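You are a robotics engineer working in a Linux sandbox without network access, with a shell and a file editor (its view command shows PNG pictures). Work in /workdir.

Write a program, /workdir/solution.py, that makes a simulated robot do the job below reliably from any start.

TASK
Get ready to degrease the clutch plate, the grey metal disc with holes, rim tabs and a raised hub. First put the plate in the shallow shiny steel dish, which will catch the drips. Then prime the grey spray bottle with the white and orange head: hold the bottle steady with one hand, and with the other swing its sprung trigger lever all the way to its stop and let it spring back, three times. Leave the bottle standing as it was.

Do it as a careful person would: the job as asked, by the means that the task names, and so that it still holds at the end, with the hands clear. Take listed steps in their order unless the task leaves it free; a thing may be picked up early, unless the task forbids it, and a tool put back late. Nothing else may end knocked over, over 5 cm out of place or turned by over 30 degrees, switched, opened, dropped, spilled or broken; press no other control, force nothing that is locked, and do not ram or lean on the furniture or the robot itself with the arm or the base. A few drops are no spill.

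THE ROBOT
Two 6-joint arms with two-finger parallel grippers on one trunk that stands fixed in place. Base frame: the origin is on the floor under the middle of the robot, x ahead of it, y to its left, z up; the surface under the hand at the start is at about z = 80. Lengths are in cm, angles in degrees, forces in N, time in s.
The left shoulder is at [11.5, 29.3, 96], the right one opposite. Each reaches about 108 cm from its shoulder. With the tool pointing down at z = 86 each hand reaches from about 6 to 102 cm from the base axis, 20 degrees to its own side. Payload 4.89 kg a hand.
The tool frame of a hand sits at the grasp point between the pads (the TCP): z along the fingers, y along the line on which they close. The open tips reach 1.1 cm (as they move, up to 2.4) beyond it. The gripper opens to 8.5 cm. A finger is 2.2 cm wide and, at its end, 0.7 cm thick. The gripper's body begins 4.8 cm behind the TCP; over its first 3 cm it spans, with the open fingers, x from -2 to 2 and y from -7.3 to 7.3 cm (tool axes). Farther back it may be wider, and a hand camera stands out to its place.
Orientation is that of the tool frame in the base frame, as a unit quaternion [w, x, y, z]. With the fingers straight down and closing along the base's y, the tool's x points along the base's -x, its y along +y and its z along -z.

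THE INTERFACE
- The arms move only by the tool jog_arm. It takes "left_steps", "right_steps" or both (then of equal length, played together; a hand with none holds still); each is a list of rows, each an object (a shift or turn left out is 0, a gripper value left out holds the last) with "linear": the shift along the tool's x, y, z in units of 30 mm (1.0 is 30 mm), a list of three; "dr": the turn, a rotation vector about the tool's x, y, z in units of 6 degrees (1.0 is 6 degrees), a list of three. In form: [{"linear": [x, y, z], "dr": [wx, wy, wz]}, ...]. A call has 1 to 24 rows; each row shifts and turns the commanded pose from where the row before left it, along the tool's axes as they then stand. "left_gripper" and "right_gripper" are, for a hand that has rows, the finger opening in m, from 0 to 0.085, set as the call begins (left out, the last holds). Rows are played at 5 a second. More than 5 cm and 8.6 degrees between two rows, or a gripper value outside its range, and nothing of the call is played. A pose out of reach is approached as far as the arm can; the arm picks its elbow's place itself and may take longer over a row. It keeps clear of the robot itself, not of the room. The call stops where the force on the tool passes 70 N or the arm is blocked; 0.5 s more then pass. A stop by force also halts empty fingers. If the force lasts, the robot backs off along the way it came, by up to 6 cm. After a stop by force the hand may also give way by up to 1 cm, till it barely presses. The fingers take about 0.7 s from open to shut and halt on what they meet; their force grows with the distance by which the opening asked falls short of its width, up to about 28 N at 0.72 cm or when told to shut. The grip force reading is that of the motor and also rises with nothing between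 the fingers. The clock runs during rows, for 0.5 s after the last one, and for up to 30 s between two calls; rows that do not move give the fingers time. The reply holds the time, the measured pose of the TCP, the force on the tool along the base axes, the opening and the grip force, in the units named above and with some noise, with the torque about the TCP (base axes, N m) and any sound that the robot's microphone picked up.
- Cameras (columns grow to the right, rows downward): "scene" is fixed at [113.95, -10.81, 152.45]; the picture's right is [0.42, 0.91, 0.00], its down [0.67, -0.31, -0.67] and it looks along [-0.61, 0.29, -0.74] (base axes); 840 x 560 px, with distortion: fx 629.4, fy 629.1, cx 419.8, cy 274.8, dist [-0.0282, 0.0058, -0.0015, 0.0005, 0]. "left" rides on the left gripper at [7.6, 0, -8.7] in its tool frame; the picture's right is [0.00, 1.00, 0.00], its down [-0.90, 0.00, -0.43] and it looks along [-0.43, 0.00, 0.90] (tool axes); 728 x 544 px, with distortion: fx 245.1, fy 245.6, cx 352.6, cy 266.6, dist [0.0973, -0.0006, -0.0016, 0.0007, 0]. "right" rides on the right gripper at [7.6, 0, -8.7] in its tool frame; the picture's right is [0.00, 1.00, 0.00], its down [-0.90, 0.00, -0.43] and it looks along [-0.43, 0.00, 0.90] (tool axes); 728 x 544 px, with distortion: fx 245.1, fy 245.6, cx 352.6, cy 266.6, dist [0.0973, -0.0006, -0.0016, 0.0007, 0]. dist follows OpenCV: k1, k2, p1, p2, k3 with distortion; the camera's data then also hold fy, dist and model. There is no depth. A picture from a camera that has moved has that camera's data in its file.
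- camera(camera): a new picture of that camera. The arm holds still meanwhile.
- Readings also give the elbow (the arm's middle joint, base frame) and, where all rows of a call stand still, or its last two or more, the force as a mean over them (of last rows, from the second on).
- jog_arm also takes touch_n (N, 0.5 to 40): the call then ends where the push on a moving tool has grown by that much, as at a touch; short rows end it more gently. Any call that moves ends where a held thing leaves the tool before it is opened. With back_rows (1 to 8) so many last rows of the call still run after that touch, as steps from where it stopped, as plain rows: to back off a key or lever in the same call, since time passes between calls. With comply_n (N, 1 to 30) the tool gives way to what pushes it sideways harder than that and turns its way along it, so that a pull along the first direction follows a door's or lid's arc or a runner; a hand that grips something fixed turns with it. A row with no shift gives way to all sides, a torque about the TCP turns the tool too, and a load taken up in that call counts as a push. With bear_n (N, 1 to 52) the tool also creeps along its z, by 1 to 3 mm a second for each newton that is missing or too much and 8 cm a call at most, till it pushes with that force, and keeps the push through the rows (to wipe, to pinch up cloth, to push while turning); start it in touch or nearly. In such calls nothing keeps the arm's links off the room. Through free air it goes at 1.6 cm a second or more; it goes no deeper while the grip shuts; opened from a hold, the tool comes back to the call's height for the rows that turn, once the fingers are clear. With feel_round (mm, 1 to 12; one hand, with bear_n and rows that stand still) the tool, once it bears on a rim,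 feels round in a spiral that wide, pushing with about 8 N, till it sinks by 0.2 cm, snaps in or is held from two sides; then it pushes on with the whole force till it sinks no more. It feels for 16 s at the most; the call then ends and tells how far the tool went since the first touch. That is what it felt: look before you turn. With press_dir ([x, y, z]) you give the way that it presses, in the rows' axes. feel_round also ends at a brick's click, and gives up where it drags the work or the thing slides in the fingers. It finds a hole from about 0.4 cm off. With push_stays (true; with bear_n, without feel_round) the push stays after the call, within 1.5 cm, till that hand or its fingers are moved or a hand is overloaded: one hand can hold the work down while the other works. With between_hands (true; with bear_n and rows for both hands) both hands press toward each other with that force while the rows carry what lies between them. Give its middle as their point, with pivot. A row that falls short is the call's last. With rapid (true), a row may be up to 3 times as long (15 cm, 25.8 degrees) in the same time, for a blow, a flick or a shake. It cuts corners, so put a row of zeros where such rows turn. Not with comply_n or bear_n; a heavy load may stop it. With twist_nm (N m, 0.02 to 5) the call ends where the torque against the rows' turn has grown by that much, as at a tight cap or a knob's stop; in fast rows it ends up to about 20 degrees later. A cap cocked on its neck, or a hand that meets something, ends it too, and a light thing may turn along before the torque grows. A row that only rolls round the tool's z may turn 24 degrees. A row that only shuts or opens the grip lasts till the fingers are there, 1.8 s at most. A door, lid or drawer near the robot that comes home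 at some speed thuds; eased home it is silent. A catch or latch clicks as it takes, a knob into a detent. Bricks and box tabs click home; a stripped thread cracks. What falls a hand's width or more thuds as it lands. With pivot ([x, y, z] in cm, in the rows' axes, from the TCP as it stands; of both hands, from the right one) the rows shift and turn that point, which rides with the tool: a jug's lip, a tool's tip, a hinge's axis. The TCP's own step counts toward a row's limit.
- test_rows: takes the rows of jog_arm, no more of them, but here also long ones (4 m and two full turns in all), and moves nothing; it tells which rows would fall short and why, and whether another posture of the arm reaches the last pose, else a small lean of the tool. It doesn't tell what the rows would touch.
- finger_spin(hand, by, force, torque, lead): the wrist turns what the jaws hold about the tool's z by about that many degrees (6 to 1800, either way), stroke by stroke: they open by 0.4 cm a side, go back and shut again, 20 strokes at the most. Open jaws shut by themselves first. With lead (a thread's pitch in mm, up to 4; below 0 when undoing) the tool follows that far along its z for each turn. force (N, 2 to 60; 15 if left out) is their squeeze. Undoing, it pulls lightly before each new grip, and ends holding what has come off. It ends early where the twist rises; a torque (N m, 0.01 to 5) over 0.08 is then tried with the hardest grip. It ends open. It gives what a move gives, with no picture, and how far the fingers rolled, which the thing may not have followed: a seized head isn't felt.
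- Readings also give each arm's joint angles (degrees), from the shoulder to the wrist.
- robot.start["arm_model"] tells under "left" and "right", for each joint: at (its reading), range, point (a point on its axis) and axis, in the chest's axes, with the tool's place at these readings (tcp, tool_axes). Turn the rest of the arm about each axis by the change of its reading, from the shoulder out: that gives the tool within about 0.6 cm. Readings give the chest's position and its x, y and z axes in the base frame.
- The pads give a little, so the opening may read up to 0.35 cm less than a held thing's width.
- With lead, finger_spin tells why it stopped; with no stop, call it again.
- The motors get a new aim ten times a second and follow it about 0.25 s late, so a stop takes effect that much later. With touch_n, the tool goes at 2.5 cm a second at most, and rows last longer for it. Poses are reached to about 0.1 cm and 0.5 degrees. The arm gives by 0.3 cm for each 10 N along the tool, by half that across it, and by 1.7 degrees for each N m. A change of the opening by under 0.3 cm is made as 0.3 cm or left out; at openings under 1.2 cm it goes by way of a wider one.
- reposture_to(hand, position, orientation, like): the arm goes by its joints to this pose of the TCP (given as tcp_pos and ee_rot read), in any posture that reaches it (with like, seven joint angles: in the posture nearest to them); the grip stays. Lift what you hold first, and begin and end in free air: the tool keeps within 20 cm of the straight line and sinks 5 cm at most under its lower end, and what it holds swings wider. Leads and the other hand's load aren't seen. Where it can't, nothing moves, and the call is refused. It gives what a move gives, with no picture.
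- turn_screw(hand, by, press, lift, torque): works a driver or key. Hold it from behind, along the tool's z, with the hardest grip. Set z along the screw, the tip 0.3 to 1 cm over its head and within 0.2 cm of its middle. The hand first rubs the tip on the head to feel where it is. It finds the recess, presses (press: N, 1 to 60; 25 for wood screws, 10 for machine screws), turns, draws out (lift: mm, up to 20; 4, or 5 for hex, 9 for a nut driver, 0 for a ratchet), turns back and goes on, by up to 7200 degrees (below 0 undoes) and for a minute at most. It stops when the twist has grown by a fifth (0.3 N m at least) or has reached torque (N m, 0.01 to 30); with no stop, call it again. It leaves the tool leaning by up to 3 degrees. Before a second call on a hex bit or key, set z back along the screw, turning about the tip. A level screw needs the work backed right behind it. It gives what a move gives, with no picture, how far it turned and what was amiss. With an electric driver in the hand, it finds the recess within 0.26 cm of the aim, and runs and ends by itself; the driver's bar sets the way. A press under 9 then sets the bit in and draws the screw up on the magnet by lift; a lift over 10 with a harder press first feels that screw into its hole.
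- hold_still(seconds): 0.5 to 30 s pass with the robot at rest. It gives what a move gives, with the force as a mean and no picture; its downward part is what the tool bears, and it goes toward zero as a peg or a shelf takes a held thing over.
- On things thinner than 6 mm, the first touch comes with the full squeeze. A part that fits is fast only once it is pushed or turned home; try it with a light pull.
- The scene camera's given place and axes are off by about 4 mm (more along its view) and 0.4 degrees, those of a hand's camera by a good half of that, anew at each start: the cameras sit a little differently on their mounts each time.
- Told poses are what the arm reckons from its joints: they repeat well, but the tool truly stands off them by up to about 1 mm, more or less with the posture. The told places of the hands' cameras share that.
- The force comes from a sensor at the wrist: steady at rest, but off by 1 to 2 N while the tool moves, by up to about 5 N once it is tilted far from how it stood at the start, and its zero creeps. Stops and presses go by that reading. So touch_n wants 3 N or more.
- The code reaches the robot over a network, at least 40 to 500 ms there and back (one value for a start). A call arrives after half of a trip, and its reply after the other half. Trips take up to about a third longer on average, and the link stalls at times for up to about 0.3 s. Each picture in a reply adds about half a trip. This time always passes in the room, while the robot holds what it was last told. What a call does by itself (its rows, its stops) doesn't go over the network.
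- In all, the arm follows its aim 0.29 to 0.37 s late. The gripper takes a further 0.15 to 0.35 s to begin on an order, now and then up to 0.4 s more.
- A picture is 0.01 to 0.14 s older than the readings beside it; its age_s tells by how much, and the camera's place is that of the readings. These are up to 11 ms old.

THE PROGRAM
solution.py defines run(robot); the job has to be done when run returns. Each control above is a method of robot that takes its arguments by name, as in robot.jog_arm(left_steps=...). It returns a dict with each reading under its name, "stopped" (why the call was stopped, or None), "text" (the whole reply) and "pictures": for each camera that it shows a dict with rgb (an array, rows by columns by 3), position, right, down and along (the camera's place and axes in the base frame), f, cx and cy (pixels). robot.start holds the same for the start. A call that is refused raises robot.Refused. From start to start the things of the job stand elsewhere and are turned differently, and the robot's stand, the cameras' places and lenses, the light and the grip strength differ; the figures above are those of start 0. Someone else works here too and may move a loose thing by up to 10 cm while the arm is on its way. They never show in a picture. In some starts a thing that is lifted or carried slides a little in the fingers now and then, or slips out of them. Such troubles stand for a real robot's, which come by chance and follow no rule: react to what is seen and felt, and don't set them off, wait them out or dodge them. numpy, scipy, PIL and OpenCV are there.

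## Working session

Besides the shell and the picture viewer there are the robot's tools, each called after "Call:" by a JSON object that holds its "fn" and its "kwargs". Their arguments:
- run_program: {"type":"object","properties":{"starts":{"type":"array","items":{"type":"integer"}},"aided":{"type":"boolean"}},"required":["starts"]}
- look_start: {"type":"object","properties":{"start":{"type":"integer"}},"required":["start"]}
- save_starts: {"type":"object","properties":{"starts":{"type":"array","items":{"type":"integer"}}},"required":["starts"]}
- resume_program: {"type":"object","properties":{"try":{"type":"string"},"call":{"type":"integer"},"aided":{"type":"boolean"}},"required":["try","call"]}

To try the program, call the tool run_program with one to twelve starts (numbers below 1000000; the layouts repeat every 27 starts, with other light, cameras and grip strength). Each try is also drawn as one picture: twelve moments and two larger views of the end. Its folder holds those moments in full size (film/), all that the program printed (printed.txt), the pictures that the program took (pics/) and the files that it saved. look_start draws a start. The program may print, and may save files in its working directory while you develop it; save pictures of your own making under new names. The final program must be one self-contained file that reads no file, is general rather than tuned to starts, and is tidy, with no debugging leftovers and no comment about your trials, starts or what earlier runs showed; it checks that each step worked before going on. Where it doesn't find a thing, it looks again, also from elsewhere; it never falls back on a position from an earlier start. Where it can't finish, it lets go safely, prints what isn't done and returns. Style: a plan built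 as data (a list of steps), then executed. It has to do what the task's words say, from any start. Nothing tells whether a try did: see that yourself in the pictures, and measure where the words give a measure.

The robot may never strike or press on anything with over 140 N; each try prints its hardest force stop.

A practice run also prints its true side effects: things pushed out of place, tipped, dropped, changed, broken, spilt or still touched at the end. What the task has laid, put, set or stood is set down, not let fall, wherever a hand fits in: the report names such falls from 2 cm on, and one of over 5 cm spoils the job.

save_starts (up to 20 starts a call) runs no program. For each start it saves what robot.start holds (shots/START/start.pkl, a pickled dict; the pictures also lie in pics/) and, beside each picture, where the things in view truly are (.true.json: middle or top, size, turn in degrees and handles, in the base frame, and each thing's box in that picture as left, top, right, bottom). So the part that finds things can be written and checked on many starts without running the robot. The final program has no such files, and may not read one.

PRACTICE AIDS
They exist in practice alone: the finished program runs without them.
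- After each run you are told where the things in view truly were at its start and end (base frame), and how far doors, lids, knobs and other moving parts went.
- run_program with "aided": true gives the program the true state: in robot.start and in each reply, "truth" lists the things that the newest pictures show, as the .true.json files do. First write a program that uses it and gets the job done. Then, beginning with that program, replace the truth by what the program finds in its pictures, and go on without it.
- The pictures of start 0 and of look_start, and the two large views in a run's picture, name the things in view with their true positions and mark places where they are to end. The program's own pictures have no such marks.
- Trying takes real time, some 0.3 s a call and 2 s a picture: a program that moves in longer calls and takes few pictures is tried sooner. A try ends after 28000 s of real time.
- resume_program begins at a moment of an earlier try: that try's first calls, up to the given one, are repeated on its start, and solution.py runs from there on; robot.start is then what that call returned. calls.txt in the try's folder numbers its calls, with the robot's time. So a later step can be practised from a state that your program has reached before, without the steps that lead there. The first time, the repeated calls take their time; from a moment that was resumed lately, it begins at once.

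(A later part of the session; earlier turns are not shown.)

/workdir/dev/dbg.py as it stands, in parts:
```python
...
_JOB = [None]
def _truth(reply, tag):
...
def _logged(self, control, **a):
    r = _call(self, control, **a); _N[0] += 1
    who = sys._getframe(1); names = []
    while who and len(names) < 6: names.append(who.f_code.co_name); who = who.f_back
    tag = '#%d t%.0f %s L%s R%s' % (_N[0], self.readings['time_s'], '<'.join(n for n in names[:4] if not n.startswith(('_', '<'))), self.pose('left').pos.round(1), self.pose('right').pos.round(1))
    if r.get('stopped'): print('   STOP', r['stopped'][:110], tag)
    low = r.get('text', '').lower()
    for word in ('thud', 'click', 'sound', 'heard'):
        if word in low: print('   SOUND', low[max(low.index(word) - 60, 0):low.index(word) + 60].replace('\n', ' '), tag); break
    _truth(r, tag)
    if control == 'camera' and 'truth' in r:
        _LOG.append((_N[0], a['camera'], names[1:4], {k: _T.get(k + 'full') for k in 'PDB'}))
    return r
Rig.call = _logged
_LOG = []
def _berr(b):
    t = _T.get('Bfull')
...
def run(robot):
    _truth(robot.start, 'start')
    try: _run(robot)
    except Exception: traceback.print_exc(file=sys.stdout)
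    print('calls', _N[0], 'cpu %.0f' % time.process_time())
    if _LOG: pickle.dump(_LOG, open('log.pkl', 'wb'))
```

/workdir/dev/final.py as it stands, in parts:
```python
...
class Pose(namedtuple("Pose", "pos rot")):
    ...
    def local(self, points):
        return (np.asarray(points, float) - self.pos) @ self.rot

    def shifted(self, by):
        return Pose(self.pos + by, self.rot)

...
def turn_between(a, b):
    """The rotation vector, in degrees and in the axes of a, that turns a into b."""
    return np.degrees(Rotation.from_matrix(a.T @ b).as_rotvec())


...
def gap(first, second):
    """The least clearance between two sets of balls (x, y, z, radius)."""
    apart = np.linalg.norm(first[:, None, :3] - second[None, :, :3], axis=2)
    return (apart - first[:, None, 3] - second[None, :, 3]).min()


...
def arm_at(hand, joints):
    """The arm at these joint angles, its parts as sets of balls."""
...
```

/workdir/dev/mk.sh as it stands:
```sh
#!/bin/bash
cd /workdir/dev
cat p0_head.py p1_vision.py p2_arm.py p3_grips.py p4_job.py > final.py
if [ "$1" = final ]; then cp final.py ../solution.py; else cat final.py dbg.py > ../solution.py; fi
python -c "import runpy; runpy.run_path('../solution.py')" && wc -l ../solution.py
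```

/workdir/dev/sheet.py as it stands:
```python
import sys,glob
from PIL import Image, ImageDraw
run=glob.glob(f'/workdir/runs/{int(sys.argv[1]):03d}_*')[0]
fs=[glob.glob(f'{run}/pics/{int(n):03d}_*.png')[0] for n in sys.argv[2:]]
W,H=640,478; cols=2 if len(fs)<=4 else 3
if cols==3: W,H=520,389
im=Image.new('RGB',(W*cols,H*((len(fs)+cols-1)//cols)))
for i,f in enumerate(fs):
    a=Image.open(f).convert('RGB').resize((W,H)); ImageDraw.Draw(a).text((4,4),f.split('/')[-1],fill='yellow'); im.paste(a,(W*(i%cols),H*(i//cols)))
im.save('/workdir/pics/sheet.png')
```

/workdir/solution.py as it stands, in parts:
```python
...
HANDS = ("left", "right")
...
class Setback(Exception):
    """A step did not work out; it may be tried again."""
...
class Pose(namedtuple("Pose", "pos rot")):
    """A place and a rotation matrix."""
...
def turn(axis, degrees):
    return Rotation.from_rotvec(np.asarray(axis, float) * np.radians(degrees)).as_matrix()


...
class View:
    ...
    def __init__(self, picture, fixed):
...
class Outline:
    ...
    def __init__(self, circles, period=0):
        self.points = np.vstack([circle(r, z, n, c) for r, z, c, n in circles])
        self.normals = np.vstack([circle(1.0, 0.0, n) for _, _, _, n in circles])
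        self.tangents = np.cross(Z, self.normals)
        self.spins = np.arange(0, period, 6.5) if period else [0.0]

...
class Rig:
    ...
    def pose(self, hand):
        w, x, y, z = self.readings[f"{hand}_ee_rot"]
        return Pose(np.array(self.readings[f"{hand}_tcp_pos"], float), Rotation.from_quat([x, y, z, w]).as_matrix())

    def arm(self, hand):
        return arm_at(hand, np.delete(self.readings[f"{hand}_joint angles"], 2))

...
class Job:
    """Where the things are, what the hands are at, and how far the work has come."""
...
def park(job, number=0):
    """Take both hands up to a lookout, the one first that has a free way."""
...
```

```bash
cd /workdir; f(){ sed -n "1,/== hold the bottle/p" runs/009_start$1/printed.txt | grep -v "^   bottle" | cut -c1-170 | head -$2; }; echo S4; f 4 75; echo S3; f 3 60
```

```text
S4
      P ((74.6, -2.0, 81.7), 0, 0) start
      D ((65.8, 28.7, 82.1), 0, 0) start
      B ((47.2, -2.8, 91.2), 132.0, 0) start
      T -0.0 start
== raise the hands #0 t0
== find the plate, the dish and the bottle #3 t10
   found [array([74.  , -2.63, 81.9 ]), array([65.9 , 28.52, 80.  ]), array([46.84, -2.31, 80.  ])] err [-0.6  -0.63] err [ 0.1  -0.18] err [0.34 0.06] -1
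== grip the plate by its hub #6 t10
   grip left az+150 dip 90
   plate s0.84 [74.13 -2.03 80.5 ] tilt 1.7 err [-0.47 -0.03] w 7.06
   plate s0.79 [74.12 -2.03 80.53] tilt 1.3 err [-0.48 -0.03] w 7.06
   plate s0.78 [74.13 -2.01 80.55] tilt 0.9 err [-0.47 -0.01] w 7.06
   plate s0.55 [74.08 -2.01 80.6 ] tilt 0.6 err [-0.52 -0.01] w 7.06
      P ((74.4, -2.3, 81.7), 0, 0) #17 t41 set_fingers<close_on<g<grip_plate L[74.1 -2.  83.2] R[ 48. -36. 122.]
   closed hub 3.08 32.5
   plate s0.50 [73.9  -2.24 80.6 ] tilt 0.4 err [-0.5   0.06] w 3.08
== lift the plate #18 t41
      P ((74.6, -2.0, 86.0), 0, 1) #19 t44 follow<slide<arrive<move_plate L[74.2 -1.8 87.5] R[ 48. -36. 122.]
   plate s0.43 [74.12 -2.06 84.83] tilt 1.4 err [-0.48 -0.06] w 3.08
== carry the plate over the dish #21 t45
   plate s0.42 [74.12 -2.01 84.89] tilt 0.3 err [-0.48 -0.01] w 3.08
   rim s0.01 [74.78 16.57 80.  ] err [  8.98 -12.13]
   rim s0.72 [66.18 28.14 80.  ] err [ 0.38 -0.56]
   rim s0.66 [65.79 28.35 80.  ] err [-0.01 -0.35]
      P ((70.9, 11.6, 85.7), 0, 1) #27 t54 follow<slide<arrive<move_plate L[70.5 11.8 87.5] R[ 48. -36. 122.]
      P ((70.3, 13.9, 85.7), 0, 1) #28 t55 follow<slide<arrive<move_plate L[69.9 14.2 87.5] R[ 48. -36. 122.]
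   plate s0.45 [69.7  13.93 84.63] tilt 0.9 err [-0.6   0.03] w 3.08
   rim s0.31 [65.41 28.55 80.  ] err [-0.39 -0.15]
   rim s0.73 [65.9  28.49 80.  ] err [ 0.1  -0.21]
   rim s0.70 [65.93 28.3  80.  ] err [ 0.13 -0.4 ]
      P ((66.7, 27.6, 85.9), 0, 0) #34 t64 follow<slide<arrive<move_plate L[66.3 27.9 87.7] R[ 48. -36. 122.]
      D ((63.7, 34.2, 82.1), 0, 0) #34 t64 follow<slide<arrive<move_plate L[66.3 27.9 87.7] R[ 48. -36. 122.]
      P ((66.6, 28.2, 85.9), 0, 0) #35 t65 follow<slide<arrive<move_plate L[66.2 28.5 87.7] R[ 48. -36. 122.]
   plate s0.38 [66.04 28.25 84.76] tilt 1.5 err [-0.56  0.05] w 3.08
   rim s0.25 [63.91 33.41 80.  ] err [ 0.21 -0.79]
   rim s0.55 [64.   33.95 80.  ] err [ 0.3  -0.25]
   rim s0.38 [64.51 30.32 80.  ] err [ 0.81 -3.88]
      P ((64.5, 34.0, 86.1), 0, 2) #41 t70 follow<slide<arrive<move_plate L[64.1 34.2 87.9] R[ 48. -36. 122.]
   plate s0.43 [64.01 34.02 84.91] tilt 0.3 err [-0.49  0.12] w 3.08
   rim s0.45 [62.99 33.9  80.  ] err [-0.71 -0.3 ]
      P ((63.5, 33.8, 86.1), 0, 2) #45 t72 follow<slide<arrive<move_plate L[63.1 34.  87.9] R[ 48. -36. 122.]
   plate s0.43 [63.01 33.82 84.87] tilt 1.1 err [-0.49  0.02] w 3.08
   rim s0.45 [63.08 33.88 80.  ] err [-0.62 -0.32]
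== set the plate down in the dish #48 t72
   STOP stopped in row 11 (left hand): the force on the tool changed by as much as was asked; the commanded pose now l #49 t76 follow<slide<nudge<touch_down L[63.2 34.1 8
      P ((63.6, 33.9, 84.5), 0, 2) #49 t76 follow<slide<nudge<touch_down L[63.2 34.1 86.2] R[ 48. -36. 122.]
   touch_down 3.25
Could not set the plate down in the dish: the plate has not come down on the dish's floor.
== raise the hands #49 t76
      P ((63.6, 33.8, 86.1), 0, 1) #50 t78 follow<slide<arrive<move_plate L[63.2 34.1 87.9] R[ 48. -36. 122.]
   STOP stopped in row 11 (left hand): the force on the tool changed by as much as was asked; the commanded pose now l #51 t81 follow<slide<nudge<touch_down L[63.2 34.1 8
      P ((63.6, 33.9, 84.4), 0, 1) #51 t81 follow<slide<nudge<touch_down L[63.2 34.1 86.2] R[ 48. -36. 122.]
   touch_down 3.20
      P ((63.7, 34.0, 83.6), 0, 5) #52 t83 set_fingers<let_go<free_hands<act L[63.2 34.  86.2] R[ 48. -36. 122.]
== find the plate, the dish and the bottle #55 t95
   found [array([64.02, 34.1 , 81.9 ]), array([64.06, 33.59, 80.  ]), array([46.81, -2.31, 80.  ])] err [0.32 0.1 ] err [ 0.36 -0.51] err [0.33 0.04] 0
== grip the plate by its hub #58 t95
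   grip left az+180 dip 90
   plate s0.73 [63.02 33.76 82.8 ] tilt 2.5 err [-0.68 -0.24] w 7.06
   plate s0.71 [63.07 33.78 82.79] tilt 3.0 err [-0.63 -0.22] w 7.06
   plate s0.74 [63.14 33.73 82.44] tilt 3.8 err [-0.56 -0.27] w 7.06
   plate s0.57 [63.14 33.77 82.44] tilt 4.7 err [-0.56 -0.23] w 7.06
      D ((63.7, 33.9, 82.1), 0, 0) #69 t123 set_fingers<close_on<g<grip_plate L[63.1 33.8 85.1] R[ 48. -36. 122.]
   closed hub 3.12 33.3
   plate s0.40 [63.06 33.6  82.53] tilt 5.1 err [-0.64 -0.2 ] w 3.12
== lift the plate #70 t123
      P ((63.6, 33.8, 85.9), 0, 2) #71 t125 follow<slide<arrive<move_plate L[63.  33.8 87.4] R[ 48. -36. 122.]
Could not lift the plate: the plate is not where it was.
== raise the hands #72 t125
      P ((64.6, 33.8, 86.0), 0, 2) #73 t128 follow<slide<arrive<move_plate L[64.  33.7 87.5] R[ 48. -36. 122.]
   STOP stopped in row 9 (left hand): the force on the tool changed by as much as was asked; the commanded pose now li #74 t131 follow<slide<nudge<touch_down L[63.9 33.7 
      P ((64.4, 33.8, 84.6), 0, 14) #74 t131 follow<slide<nudge<touch_down L[63.9 33.7 86.1] R[ 48. -36. 122.]
   touch_down 3.51
      P ((63.8, 33.8, 83.6), 0, 4) #75 t133 set_fingers<let_go<free_hands<act L[64.  33.7 86.2] R[ 48. -36. 122.]
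== find the plate, the dish and the bottle #78 t144
S3
      P ((78.5, 2.8, 81.7), 0, 0) start
      D ((82.4, 24.0, 82.1), 0, 0) start
      B ((46.7, 13.8, 91.2), -31.0, 0) start
      T -0.0 start
== raise the hands #0 t0
== find the plate, the dish and the bottle #2 t9
   found [array([77.62,  1.57, 81.9 ]), array([82.48, 23.41, 80.  ]), array([47.38, 13.27, 80.  ])] err [-0.88 -1.23] err [ 0.08 -0.59] err [0.09 0.1 ] -1
== grip the plate by its hub #5 t9
   grip left az+165 dip 90
   plate s0.86 [78.44  2.59 80.12] tilt 0.8 err [-0.06 -0.21] w 7.06
   plate s0.84 [78.45  2.62 80.14] tilt 1.0 err [-0.05 -0.18] w 7.06
      P ((86.6, 6.7, 81.7), 0, 0) #12 t31 follow<slide<arrive<grip_plate L[78.4  2.6 87.2] R[ 48.1 -36.  122. ]
Could not grip the plate by its hub: the plate is not where it was.
== raise the hands #13 t31
== find the plate, the dish and the bottle #18 t46
   found [array([85.62,  7.11, 81.9 ]), array([82.53, 23.39, 80.  ]), array([47.35, 13.2 , 80.  ])] err [-0.98  0.41] err [ 0.13 -0.61] err [0.08 0.17] -2
== grip the plate by its hub #21 t46
   grip left az -15 dip 80
   plate s0.82 [86.63  6.46 80.12] tilt 0.8 err [ 0.03 -0.24] w 7.06
   plate s0.83 [86.64  6.51 80.15] tilt 1.0 err [ 0.04 -0.19] w 7.06
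   plate s0.72 [86.61  6.53 80.19] tilt 0.8 err [ 0.01 -0.17] w 7.06
   plate s0.60 [86.62  6.53 80.24] tilt 0.1 err [ 0.02 -0.17] w 7.06
   closed hub 3.08 25.3
   plate s0.45 [86.56  6.47 80.27] tilt 0.5 err [-0.04 -0.13] w 3.08
== lift the plate #33 t73
   STOP stopped in row 8 (left hand): the held thing left the tool; the commanded pose is now the measured one #34 t76 follow<slide<arrive<move_plate L[86.4  6.6 87.9] R[
Could not lift the plate: the left hand was stopped in row 8 (left hand): the held thing left the tool; the commanded pose is now the measured one.
== raise the hands #34 t76
== find the plate, the dish and the bottle #38 t89
   found [array([85.62,  7.1 , 81.9 ]), array([82.55, 23.39, 80.  ]), array([47.38, 13.21, 80.  ])] err [-0.98  0.4 ] err [ 0.15 -0.61] err [0.07 0.15] -2
== grip the plate by its hub #41 t89
   grip left az -15 dip 80
   plate s0.82 [86.62  6.46 80.12] tilt 1.1 err [ 0.02 -0.24] w 7.06
   plate s0.82 [86.61  6.49 80.18] tilt 0.9 err [ 0.01 -0.21] w 7.06
   plate s0.71 [86.61  6.52 80.18] tilt 1.0 err [ 0.01 -0.18] w 7.06
   plate s0.60 [86.64  6.51 80.23] tilt 0.2 err [ 0.04 -0.19] w 7.06
   closed hub 3.08 24.8
   plate s0.49 [86.59  6.51 80.22] tilt 0.7 err [-0.01 -0.19] w 3.08
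== lift the plate #53 t117
      P ((86.7, 6.7, 86.2), 0, 1) #54 t120 follow<slide<arrive<move_plate L[86.5  6.6 88. ] R[ 48.1 -36.  122. ]
   plate s0.40 [86.71  6.6  84.7 ] tilt 0.1 err [ 0.01 -0.1 ] w 3.08
== carry the plate over the dish #56 t121
   plate s0.41 [86.59  6.48 84.93] tilt 0.1 err [-0.01 -0.12] w 3.08
   rim s0.19 [82.11 23.72 80.  ] err [-0.29 -0.28]
   rim s0.75 [82.53 23.45 80.  ] err [ 0.13 -0.55]
   rim s0.55 [82.25 23.14 80.  ] err [-0.15 -0.86]
      P ((83.4, 20.1, 86.4), 0, 1) #62 t128 follow<slide<arrive<move_plate L[83.2 20.  88.2] R[ 48.1 -36.  122. ]
      P ((82.6, 23.5, 86.4), 0, 1) #63 t130 follow<slide<arrive<move_plate L[82.4 23.4 88.2] R[ 48.1 -36.  122. ]
Could not carry the plate over the dish: the plate is not where it was.
== raise the hands #66 t130
   STOP stopped in row 14 (left hand): the force on the tool changed by as much as was asked; the commanded pose now l #67 t136 follow<slide<nudge<touch_down L[82.4 23.5 
      P ((82.5, 23.6, 84.2), 0, 8) #67 t136 follow<slide<nudge<touch_down L[82.4 23.5 86. ] R[ 48.1 -36.  122. ]
   touch_down 2.73
      P ((82.3, 23.8, 83.6), 0, 4) #68 t138 set_fingers<let_go<free_hands<act L[82.5 23.5 86. ] R[ 48.1 -36.  122. ]
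== find the plate, the dish and the bottle #72 t150
   found [array([82.74, 23.26, 81.9 ]), array([81.98, 23.54, 80.  ]), array([47.34, 13.22, 80.  ])] err [ 0.44 -0.54] err [-0.32 -0.26] err [0.1  0.16] -2
== grip the plate by its hub #75 t150
   grip left az+180 dip 90
   plate s0.67 [82.31 23.57 82.26] tilt 0.9 err [ 0.01 -0.23] w 7.06
   plate s0.68 [82.26 23.54 82.3 ] tilt 2.3 err [-0.04 -0.26] w 7.06
```

View /workdir/runs/009_start5/film.png

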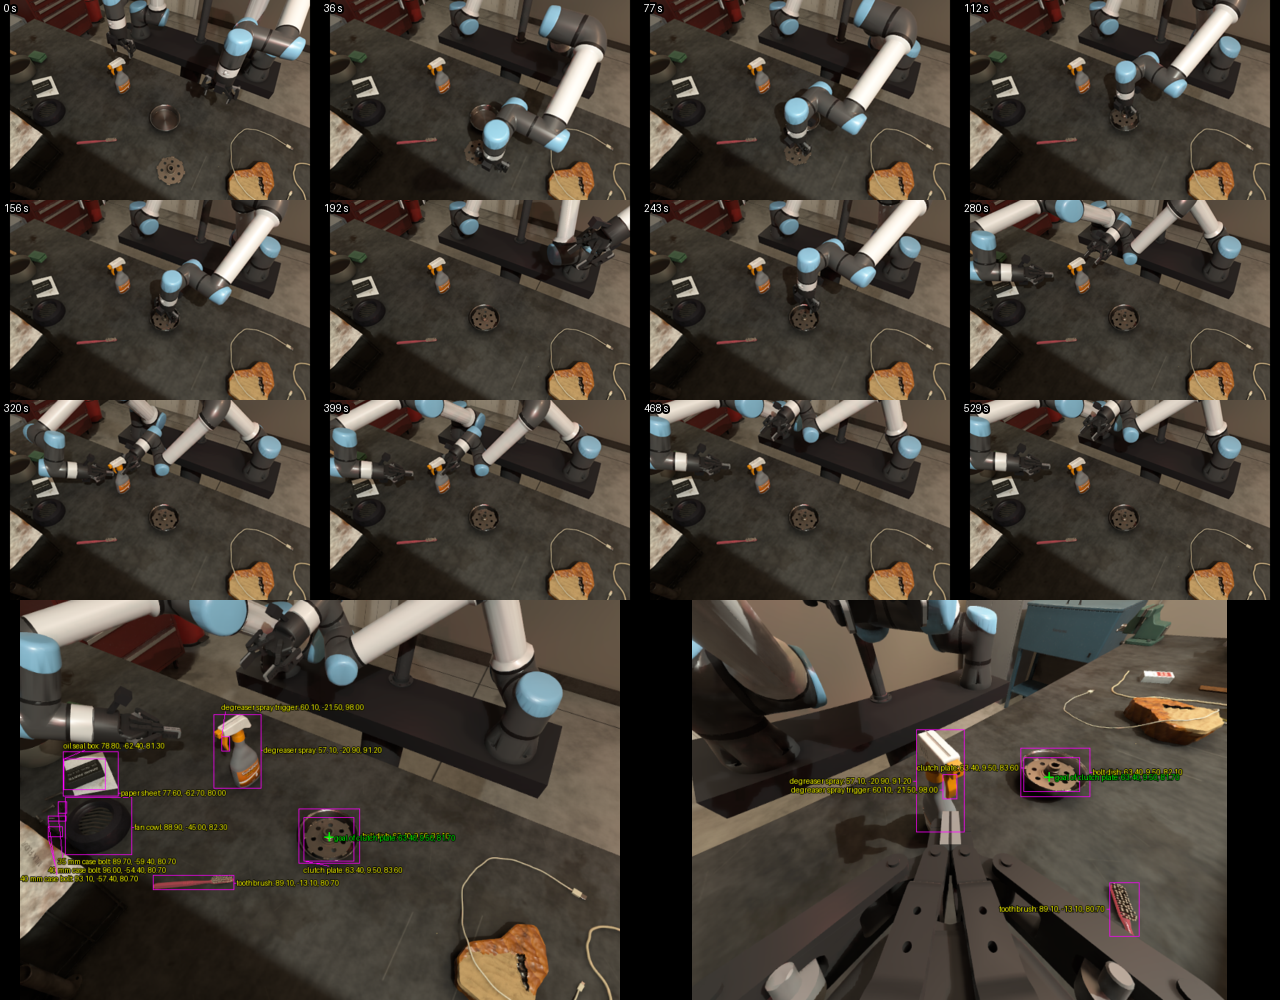

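```bash
cd /workdir; ls runs/009_start4/pics | grep left.png | tr '\n' ' '; ls runs/009_start3/pics | grep left.png | tr '\n' ' '; python - <<'EOF'
s=open('dev/dbg.py').read()
s=s.replace('''_T = {}
''','''import builtins
_F = open('log.txt', 'w')
def print(*a, **k):
    text = ' '.join(map(str, a)); _F.write(text + '\\n'); _F.flush()
    if text.startswith(('Could', 'Done', 'Not done', 'calls', 'Traceback', 'SUM')): builtins.print(text[:200] if not text.startswith('Trace') else text)
def _init(self, msg):
    Exception.__init__(self, msg); print('   setback:', msg[:200])
Setback.__init__ = _init
_T = {}
''')
s=s.replace("except Exception: traceback.print_exc(file=sys.stdout)","except Exception: print(traceback.format_exc())")
s=s.replace("    _truth(r, tag)\n","    _truth(r, tag)\n    if VERBOSE and control == 'jog_arm': print('   JOG', tag, r['text'][:300].replace('\\n', ' '), self.readings['left_joint angles'], self.readings['right_joint angles'])\n")
s=s.replace("_LOG = []","_LOG = []\nVERBOSE = False")
s=s.replace("for word in ('thud', 'click', 'sound', 'heard'):","for word in ('heard:',):").replace("low[max(low.index(word) - 60, 0):low.index(word) + 60].replace('\\n', ' ')","low[low.index(word):].split('\\n')[0]")
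open('dev/dbg.py','w').write(s)
EOF
dev/mk.sh; cat >> solution.py <<'EOF'
VERBOSE=True
def run(robot):
    job=Job(robot); _JOB[0]=job
    job.bottle=Pose(np.array([56.2,-20.7,80]),turn(Z,-11))
    for h in HANDS: print(h,job.rig.pose(h).pos,job.rig.arm(h).joints)
    park(job)
EOF
sed -n 248,258p runs/009_start5/calls.txt
```

```text
000_left.png 006_left.png 013_left.png 015_left.png 018_left.png 020_left.png 023_left.png 025_left.png 029_left.png 037_left.png 045_left.png 051_left.png 055_left.png 068_left.png 075_left.png 077_left.png 079_left.png 082_left.png 084_left.png 086_left.png 096_left.png 102_left.png 105_left.png 107_left.png 109_left.png 112_left.png 114_left.png 118_left.png 122_left.png 127_left.png 134_left.png 138_left.png 143_left.png 147_left.png 151_left.png 155_left.png 159_left.png 264_left.png 000_left.png 005_left.png 012_left.png 014_left.png 017_left.png 026_left.png 033_left.png 035_left.png 038_left.png 040_left.png 042_left.png 052_left.png 059_left.png 061_left.png 064_left.png 066_left.png 068_left.png 071_left.png 075_left.png 083_left.png 093_left.png 099_left.png 101_left.png 104_left.png 106_left.png 108_left.png 110_left.png 114_left.png 119_left.png 127_left.png 131_left.png 136_left.png 140_left.png 144_left.png 148_left.png 152_left.png 163_left.png 260_left.png 1127 ../solution.py
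248 392.6 s hold_still
249 393.7 s jog_arm
250 395.0 s hold_still
251 399.5 s jog_arm
252 402.6 s jog_arm
253 407.1 s jog_arm
254 409.1 s jog_arm
255 410.2 s jog_arm
256 411.3 s jog_arm
257 412.4 s jog_arm
258 413.7 s jog_arm
```

Call:
{"fn": "resume_program", "kwargs": {"try": "009_start5", "call": 253}}

```text
start 5: the program ran to its end; ended at 422 s after 12 calls; force stops 0; side effects: none; picture: runs/010_start5/film.png
truly, at the start (base frame, cm): clutch plate middle [83.6, 23.6, 81.7], turned 47.0 degrees; bolt dish middle [63.3, 9.8, 82.1], turned 106.0 degrees; degreaser spray middle [57.1, -20.9, 91.2], turned 169.0 degrees; degreaser spray trigger middle [60.1, -21.4, 98.0], turned to -0.0 degrees (shut 0.0, open 20.0); charging cable middle [63.4, 53.8, 81.9]; taped parcel middle [72.4, 54.4, 82.5], turned -90.0 degrees; toothbrush middle [89.1, -13.1, 80.7], turned 125.0 degrees; large USB plug middle [47.3, 67.6, 80.3], turned 79.0 degrees
truly, at the end (base frame, cm): clutch plate middle [63.4, 9.5, 83.6], turned 52.0 degrees; bolt dish middle [63.4, 9.5, 82.1], turned 106.0 degrees; degreaser spray middle [57.1, -20.9, 91.2], turned 169.0 degrees; degreaser spray trigger middle [60.1, -21.5, 98.0], turned to -0.0 degrees (shut 0.0, open 20.0); fan cowl middle [88.9, -45.0, 82.3], turned -60.0 degrees; toothbrush middle [89.1, -13.1, 80.7], turned 125.0 degrees; oil seal box middle [78.8, -62.4, 81.3], turned -28.0 degrees; paper sheet middle [77.6, -62.7, 80.0], its own corners [[77.2, -51.1, 80.0], [69.5, -66.2, 80.0], [78.2, -73.7, 80.0], [85.3, -59.8, 80.0]], 100% lying open; 35 mm case bolt middle [89.7, -59.4, 80.7], turned -110.0 degrees; 40 mm case bolt middle [96.0, -54.4, 80.7], turned -90.0 degrees; 40 mm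 case bolt middle [93.1, -57.4, 80.7], turned -65.0 degrees
truly, parts that move: degreaser spray trigger turns from 0 (shut) to 20 (open) degrees: -0 at the start, -0 to 20 on the way, -0 at the end
```

```bash
cd /workdir; ls runs/010_start5; cut -c1-620 runs/010_start5/log.txt | head -14; python dev/sheet.py 2>/dev/null; sed -i "s/run=glob.glob(f'\/workdir\/runs\/{int(sys.argv\[1\]):03d}_\*')\[0\]/run='\/workdir\/runs\/'+sys.argv[1]/" dev/sheet.py; python dev/sheet.py 009_start4 13 25 37 55
```

```text
calls.txt
film
film.png
log.txt
printed.txt
solution.py
left [ 46.92 -18.83  97.21] [  59.    44.    98.3  206.7  135.1 -161.3]
right [ 68.74 -29.07 100.21] [-10.9  53.4  39.6  31.6  62.6  13.7]
   JOG #1 t409 follow<travel<park<run L[ 47.  -18.9 111.8] R[ 68.7 -29.  100.2] time_s: 409.1 left_tcp_pos: [47.0, -18.86, 111.82] left_ee_rot: [0.056, 0.804, -0.077, 0.587] left_ft_force: [-2.1, 0.7, -4.1] left_ft_torque: [-0.27, -0.7, 0.0] left_gripper_width: 6.97 left_grasp_force: 0.1 left_joint angles: [59.0, 30.3, 0.0, 94.7, 189.3, 135.1, -161.3] left_elbow: [16.5, 23.29,  [59.0, 30.3, 0.0, 94.7, 189.3, 135.1, -161.3] [-10.9, 53.4, 0.0, 39.6, 31.6, 62.6, 13.7]
   JOG #2 t410 follow<slide<arrive<travel L[ 47.  -18.9 111.8] R[ 68.8 -29.1 100.2] time_s: 410.2 left_tcp_pos: [47.0, -18.87, 111.8] left_ee_rot: [0.056, 0.804, -0.077, 0.587] left_ft_force: [-2.0, 0.5, -4.0] left_ft_torque: [-0.26, -0.68, 0.0] left_gripper_width: 6.97 left_grasp_force: 0.1 left_joint angles: [59.0, 30.4, 0.0, 94.7, 189.4, 135.1, -161.3] left_elbow: [16.5, 23.22,  [59.0, 30.4, 0.0, 94.7, 189.4, 135.1, -161.3] [-10.9, 53.4, 0.0, 39.6, 31.6, 62.6, 13.7]
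   JOG #3 t411 follow<slide<arrive<travel L[ 47.  -18.9 111.8] R[ 68.8 -29.1 100.2] time_s: 411.3 left_tcp_pos: [47.0, -18.87, 111.81] left_ee_rot: [0.056, 0.804, -0.077, 0.587] left_ft_force: [-1.9, 0.7, -4.3] left_ft_torque: [-0.27, -0.71, -0.03] left_gripper_width: 6.97 left_grasp_force: 0.1 left_joint angles: [59.0, 30.4, 0.0, 94.7, 189.4, 135.1, -161.3] left_elbow: [16.5, 23.2 [59.0, 30.4, 0.0, 94.7, 189.4, 135.1, -161.3] [-10.9, 53.4, 0.0, 39.6, 31.6, 62.6, 13.7]
   JOG #4 t412 follow<slide<arrive<travel L[ 47.  -18.9 111.8] R[ 68.8 -29.1 100.2] time_s: 412.4 left_tcp_pos: [47.0, -18.87, 111.81] left_ee_rot: [0.056, 0.804, -0.077, 0.587] left_ft_force: [-2.0, 0.6, -3.9] left_ft_torque: [-0.26, -0.67, -0.01] left_gripper_width: 6.97 left_grasp_force: 0.0 left_joint angles: [59.0, 30.4, 0.0, 94.7, 189.4, 135.1, -161.3] left_elbow: [16.5, 23.2 [59.0, 30.4, 0.0, 94.7, 189.4, 135.1, -161.3] [-10.9, 53.4, 0.0, 39.6, 31.6, 62.6, 13.7]
   setback: the left hand falls short of its aim
   JOG #5 t414 follow<travel<park<run L[ 47.  -18.9 111.8] R[ 68.8 -29.  104.9] time_s: 413.8 left_tcp_pos: [47.0, -18.88, 111.8] left_ee_rot: [0.056, 0.804, -0.077, 0.587] left_ft_force: [-2.0, 0.7, -3.9] left_ft_torque: [-0.27, -0.66, -0.01] left_gripper_width: 6.97 left_grasp_force: 0.0 left_joint angles: [59.0, 30.4, 0.0, 94.7, 189.4, 135.1, -161.3] left_elbow: [16.5, 23.22 [59.0, 30.4, 0.0, 94.7, 189.4, 135.1, -161.3] [-10.9, 53.5, 0.0, 32.6, 24.9, 62.6, 13.7]
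   JOG #6 t415 follow<slide<arrive<travel L[ 47.  -18.9 111.8] R[ 68.8 -29.  104.8] time_s: 414.9 left_tcp_pos: [47.0, -18.88, 111.81] left_ee_rot: [0.056, 0.804, -0.077, 0.587] left_ft_force: [-2.1, 0.7, -3.7] left_ft_torque: [-0.25, -0.64, 0.0] left_gripper_width: 6.97 left_grasp_force: 0.0 left_joint angles: [59.0, 30.4, 0.0, 94.7, 189.4, 135.1, -161.3] left_elbow: [16.5, 23.22, [59.0, 30.4, 0.0, 94.7, 189.4, 135.1, -161.3] [-10.9, 53.5, 0.0, 32.6, 24.7, 62.6, 13.7]
   JOG #7 t416 follow<slide<arrive<travel L[ 47.  -18.9 111.8] R[ 68.8 -29.  104.9] time_s: 416.0 left_tcp_pos: [47.0, -18.88, 111.8] left_ee_rot: [0.056, 0.804, -0.077, 0.587] left_ft_force: [-2.2, 0.7, -3.9] left_ft_torque: [-0.27, -0.68, -0.01] left_gripper_width: 6.97 left_grasp_force: 0.0 left_joint angles: [59.0, 30.4, 0.0, 94.7, 189.4, 135.1, -161.3] left_elbow: [16.5, 23.22 [59.0, 30.4, 0.0, 94.7, 189.4, 135.1, -161.3] [-10.9, 53.5, 0.0, 32.6, 24.7, 62.6, 13.7]
   JOG #8 t417 follow<slide<arrive<travel L[ 47.  -18.9 111.8] R[ 68.8 -29.  104.9] time_s: 417.1 left_tcp_pos: [47.0, -18.88, 111.81] left_ee_rot: [0.056, 0.804, -0.077, 0.587] left_ft_force: [-2.0, 0.5, -4.0] left_ft_torque: [-0.26, -0.67, 0.01] left_gripper_width: 6.97 left_grasp_force: 0.1 left_joint angles: [59.0, 30.4, 0.0, 94.7, 189.4, 135.1, -161.3] left_elbow: [16.5, 23.22 [59.0, 30.4, 0.0, 94.7, 189.4, 135.1, -161.3] [-10.9, 53.5, 0.0, 32.6, 24.7, 62.6, 13.7]
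   setback: the right hand falls short of its aim
   JOG #9 t418 follow<travel<park<run L[ 47.  -18.9 111.8] R[ 68.8 -29.  104.9] time_s: 418.3 left_tcp_pos: [47.0, -18.88, 111.8] left_ee_rot: [0.056, 0.804, -0.077, 0.587] left_ft_force: [-2.1, 0.7, -4.0] left_ft_torque: [-0.26, -0.68, 0.0] left_gripper_width: 6.97 left_grasp_force: 0.0 left_joint angles: [59.0, 30.4, 0.0, 94.7, 189.4, 135.1, -161.3] left_elbow: [16.5, 23.22,  [59.0, 30.4, 0.0, 94.7, 189.4, 135.1, -161.3] [-10.9, 53.5, 0.0, 32.6, 24.7, 62.6, 13.7]
   JOG #10 t419 follow<slide<arrive<travel L[ 47.  -18.9 111.8] R[ 68.8 -29.  104.8] time_s: 419.4 left_tcp_pos: [47.0, -18.88, 111.8] left_ee_rot: [0.056, 0.804, -0.077, 0.587] left_ft_force: [-2.0, 0.7, -4.1] left_ft_torque: [-0.27, -0.69, -0.01] left_gripper_width: 6.97 left_grasp_force: 0.1 left_joint angles: [59.0, 30.4, 0.0, 94.7, 189.4, 135.1, -161.3] left_elbow: [16.5, 23.22 [59.0, 30.4, 0.0, 94.7, 189.4, 135.1, -161.3] [-10.9, 53.5, 0.0, 32.6, 24.7, 62.6, 13.7]
```

View /workdir/pics/sheet.png

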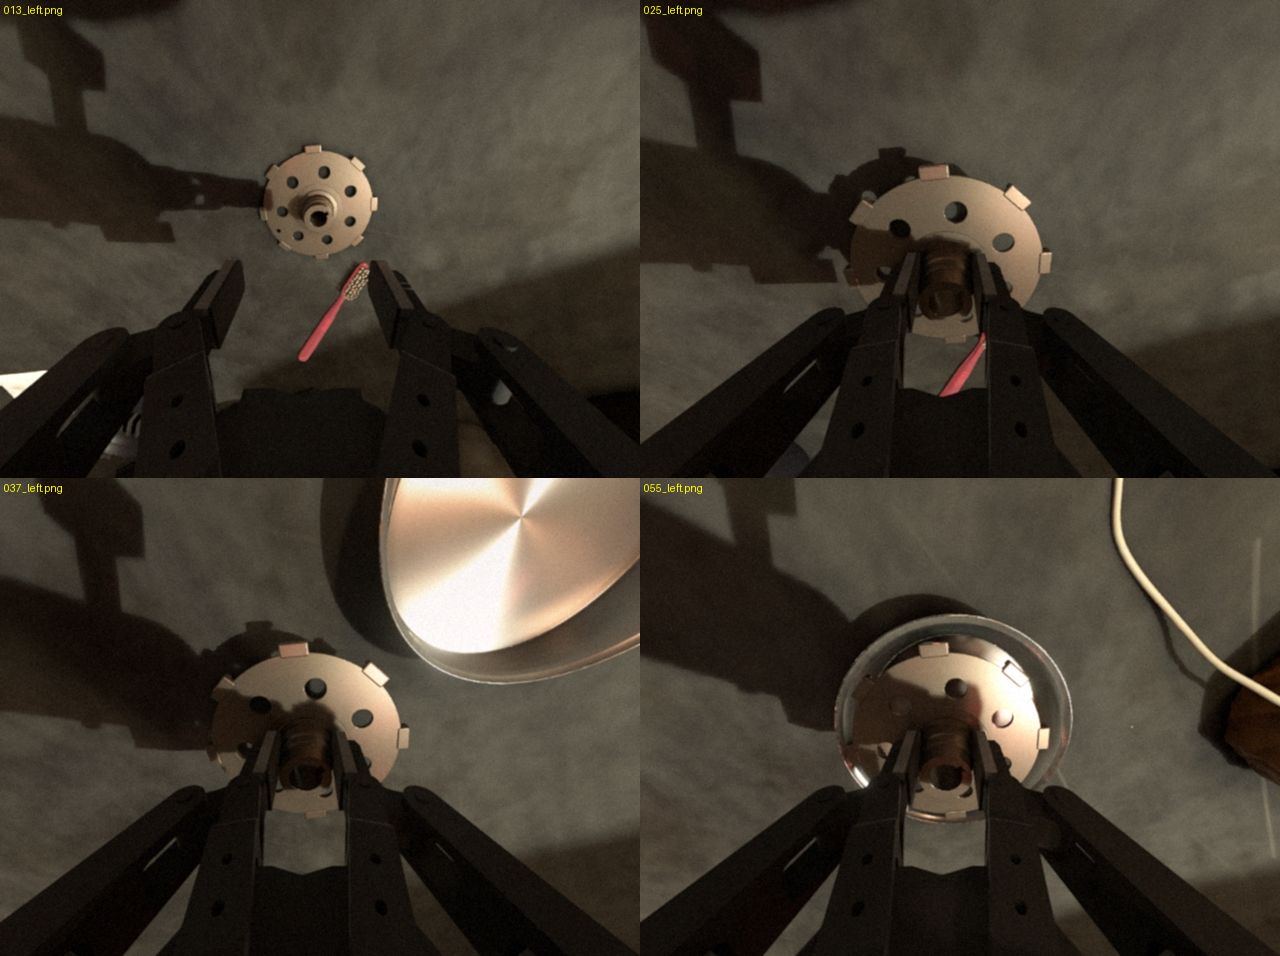

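```bash
cd /workdir; cat > dev/t_gap.py <<'EOF'
exec(open('/workdir/dev/final.py').read())
for L,R in (([59,44,98.3,206.7,135.1,-161.3],[-10.9,53.4,39.6,31.6,62.6,13.7]),([59,30.4,94.7,189.4,135.1,-161.3],[-10.9,53.4,39.6,31.6,62.6,13.7]),([59,30.4,94.7,189.4,135.1,-161.3],[-10.9,53.5,32.6,24.7,62.6,13.7])):
    a,b=arm_at('left',np.array(L)),arm_at('right',np.array(R))
    print({(p,q):round(float(gap(getattr(a,p),getattr(b,q))),1) for p in a._fields[2:] for q in a._fields[2:] if gap(getattr(a,p),getattr(b,q))<12})
EOF
python dev/t_gap.py; dev/mk.sh; cat >> solution.py <<'EOF'
def run(robot):
    job=Job(robot); rig=job.rig
    def test(hand,poses):
        rows = [{"linear": (a.local(b.pos) / 3).tolist(), "dr": (turn_between(a.rot, b.rot) / 6).tolist()} for a, b in zip([rig.pose(hand), *poses], poses)]
        r=robot.test_rows(**{hand+'_steps':rows}); print({k:(v if k!='text' else v[:900]) for k,v in r.items() if k not in robot.start or k in('text','stopped')})
    p=rig.pose('left')
    test('left',[p.shifted(k*Z) for k in (4,8,12,14,15,16,17,18)])
    test('left',[p.shifted(k*Z) for k in (4,8)])
    p=rig.pose('right')
    test('right',[p.shifted(k*Z) for k in (2,4,6,8,10)])
EOF
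```

```text
{('wrist', 'upper'): 6.8, ('gripper', 'upper'): 6.7}
{('wrist', 'upper'): 9.9, ('gripper', 'upper'): 4.7, ('fingers', 'upper'): 6.7}
{('wrist', 'upper'): 9.9, ('gripper', 'upper'): 4.7, ('fingers', 'upper'): 6.7}
1127 ../solution.py
```

Call:
{"fn": "resume_program", "kwargs": {"try": "009_start5", "call": 253}}

```text
start 5: the program ran to its end; ended at 408 s after 3 calls; force stops 0; side effects: none; picture: runs/011_start5/film.png
truly, at the start (base frame, cm): clutch plate middle [83.6, 23.6, 81.7], turned 47.0 degrees; bolt dish middle [63.3, 9.8, 82.1], turned 106.0 degrees; degreaser spray middle [57.1, -20.9, 91.2], turned 169.0 degrees; degreaser spray trigger middle [60.1, -21.4, 98.0], turned to -0.0 degrees (shut 0.0, open 20.0); charging cable middle [63.4, 53.8, 81.9]; taped parcel middle [72.4, 54.4, 82.5], turned -90.0 degrees; toothbrush middle [89.1, -13.1, 80.7], turned 125.0 degrees; large USB plug middle [47.3, 67.6, 80.3], turned 79.0 degrees
truly, at the end (base frame, cm): clutch plate middle [63.4, 9.5, 83.6], turned 52.0 degrees; bolt dish middle [63.4, 9.5, 82.1], turned 106.0 degrees; degreaser spray middle [57.1, -20.9, 91.2], turned 169.0 degrees; degreaser spray trigger middle [60.1, -21.5, 98.0], turned to -0.0 degrees (shut 0.0, open 20.0); fan cowl middle [88.9, -45.0, 82.3], turned -60.0 degrees; toothbrush middle [89.1, -13.1, 80.7], turned 125.0 degrees; oil seal box middle [78.8, -62.4, 81.3], turned -28.0 degrees; paper sheet middle [77.6, -62.7, 80.0], its own corners [[77.2, -51.1, 80.0], [69.5, -66.2, 80.0], [78.2, -73.7, 80.0], [85.3, -59.8, 80.0]], 100% lying open; 35 mm case bolt middle [89.7, -59.4, 80.7], turned -110.0 degrees; 40 mm case bolt middle [96.0, -54.4, 80.7], turned -90.0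 degrees; 40 mm case bolt middle [93.1, -57.4, 80.7], turned -65.0 degrees; 45 mm case bolt middle [88.4, -64.3, 80.7], turned -30.0 degrees; 30 mm case bolt middle [92.0, -62.0, 80.7], turned -20.0 degrees
truly, parts that move: degreaser spray trigger turns from 0 (shut) to 20 (open) degrees: -0 at the start, -0 to -0 on the way, -0 at the end
```

```bash
cd /workdir; cat runs/011_start5/log.txt
```

```text
{'stopped': None, 'text': 'left hand would fall short: row 5, 6, 7, 8 (row 5: the arm would meet the other arm; short by 0.4 cm and 0.0 degrees; no clear posture reaches the last pose from here; it does with the tool turned by [-10.0, -19.0, -20.0] degrees about the base axes)', 'left hand would fall short': 'row 5, 6, 7, 8 (row 5: the arm would meet the other arm; short by 0.4 cm and 0.0 degrees; no clear posture reaches the last pose from here; it does with the tool turned by [-10.0, -19.0, -20.0] degrees about the base axes)'}
{'stopped': None, 'text': 'every row is in reach', 'every row is in reach': ''}
{'stopped': None, 'text': 'every row is in reach', 'every row is in reach': ''}
```

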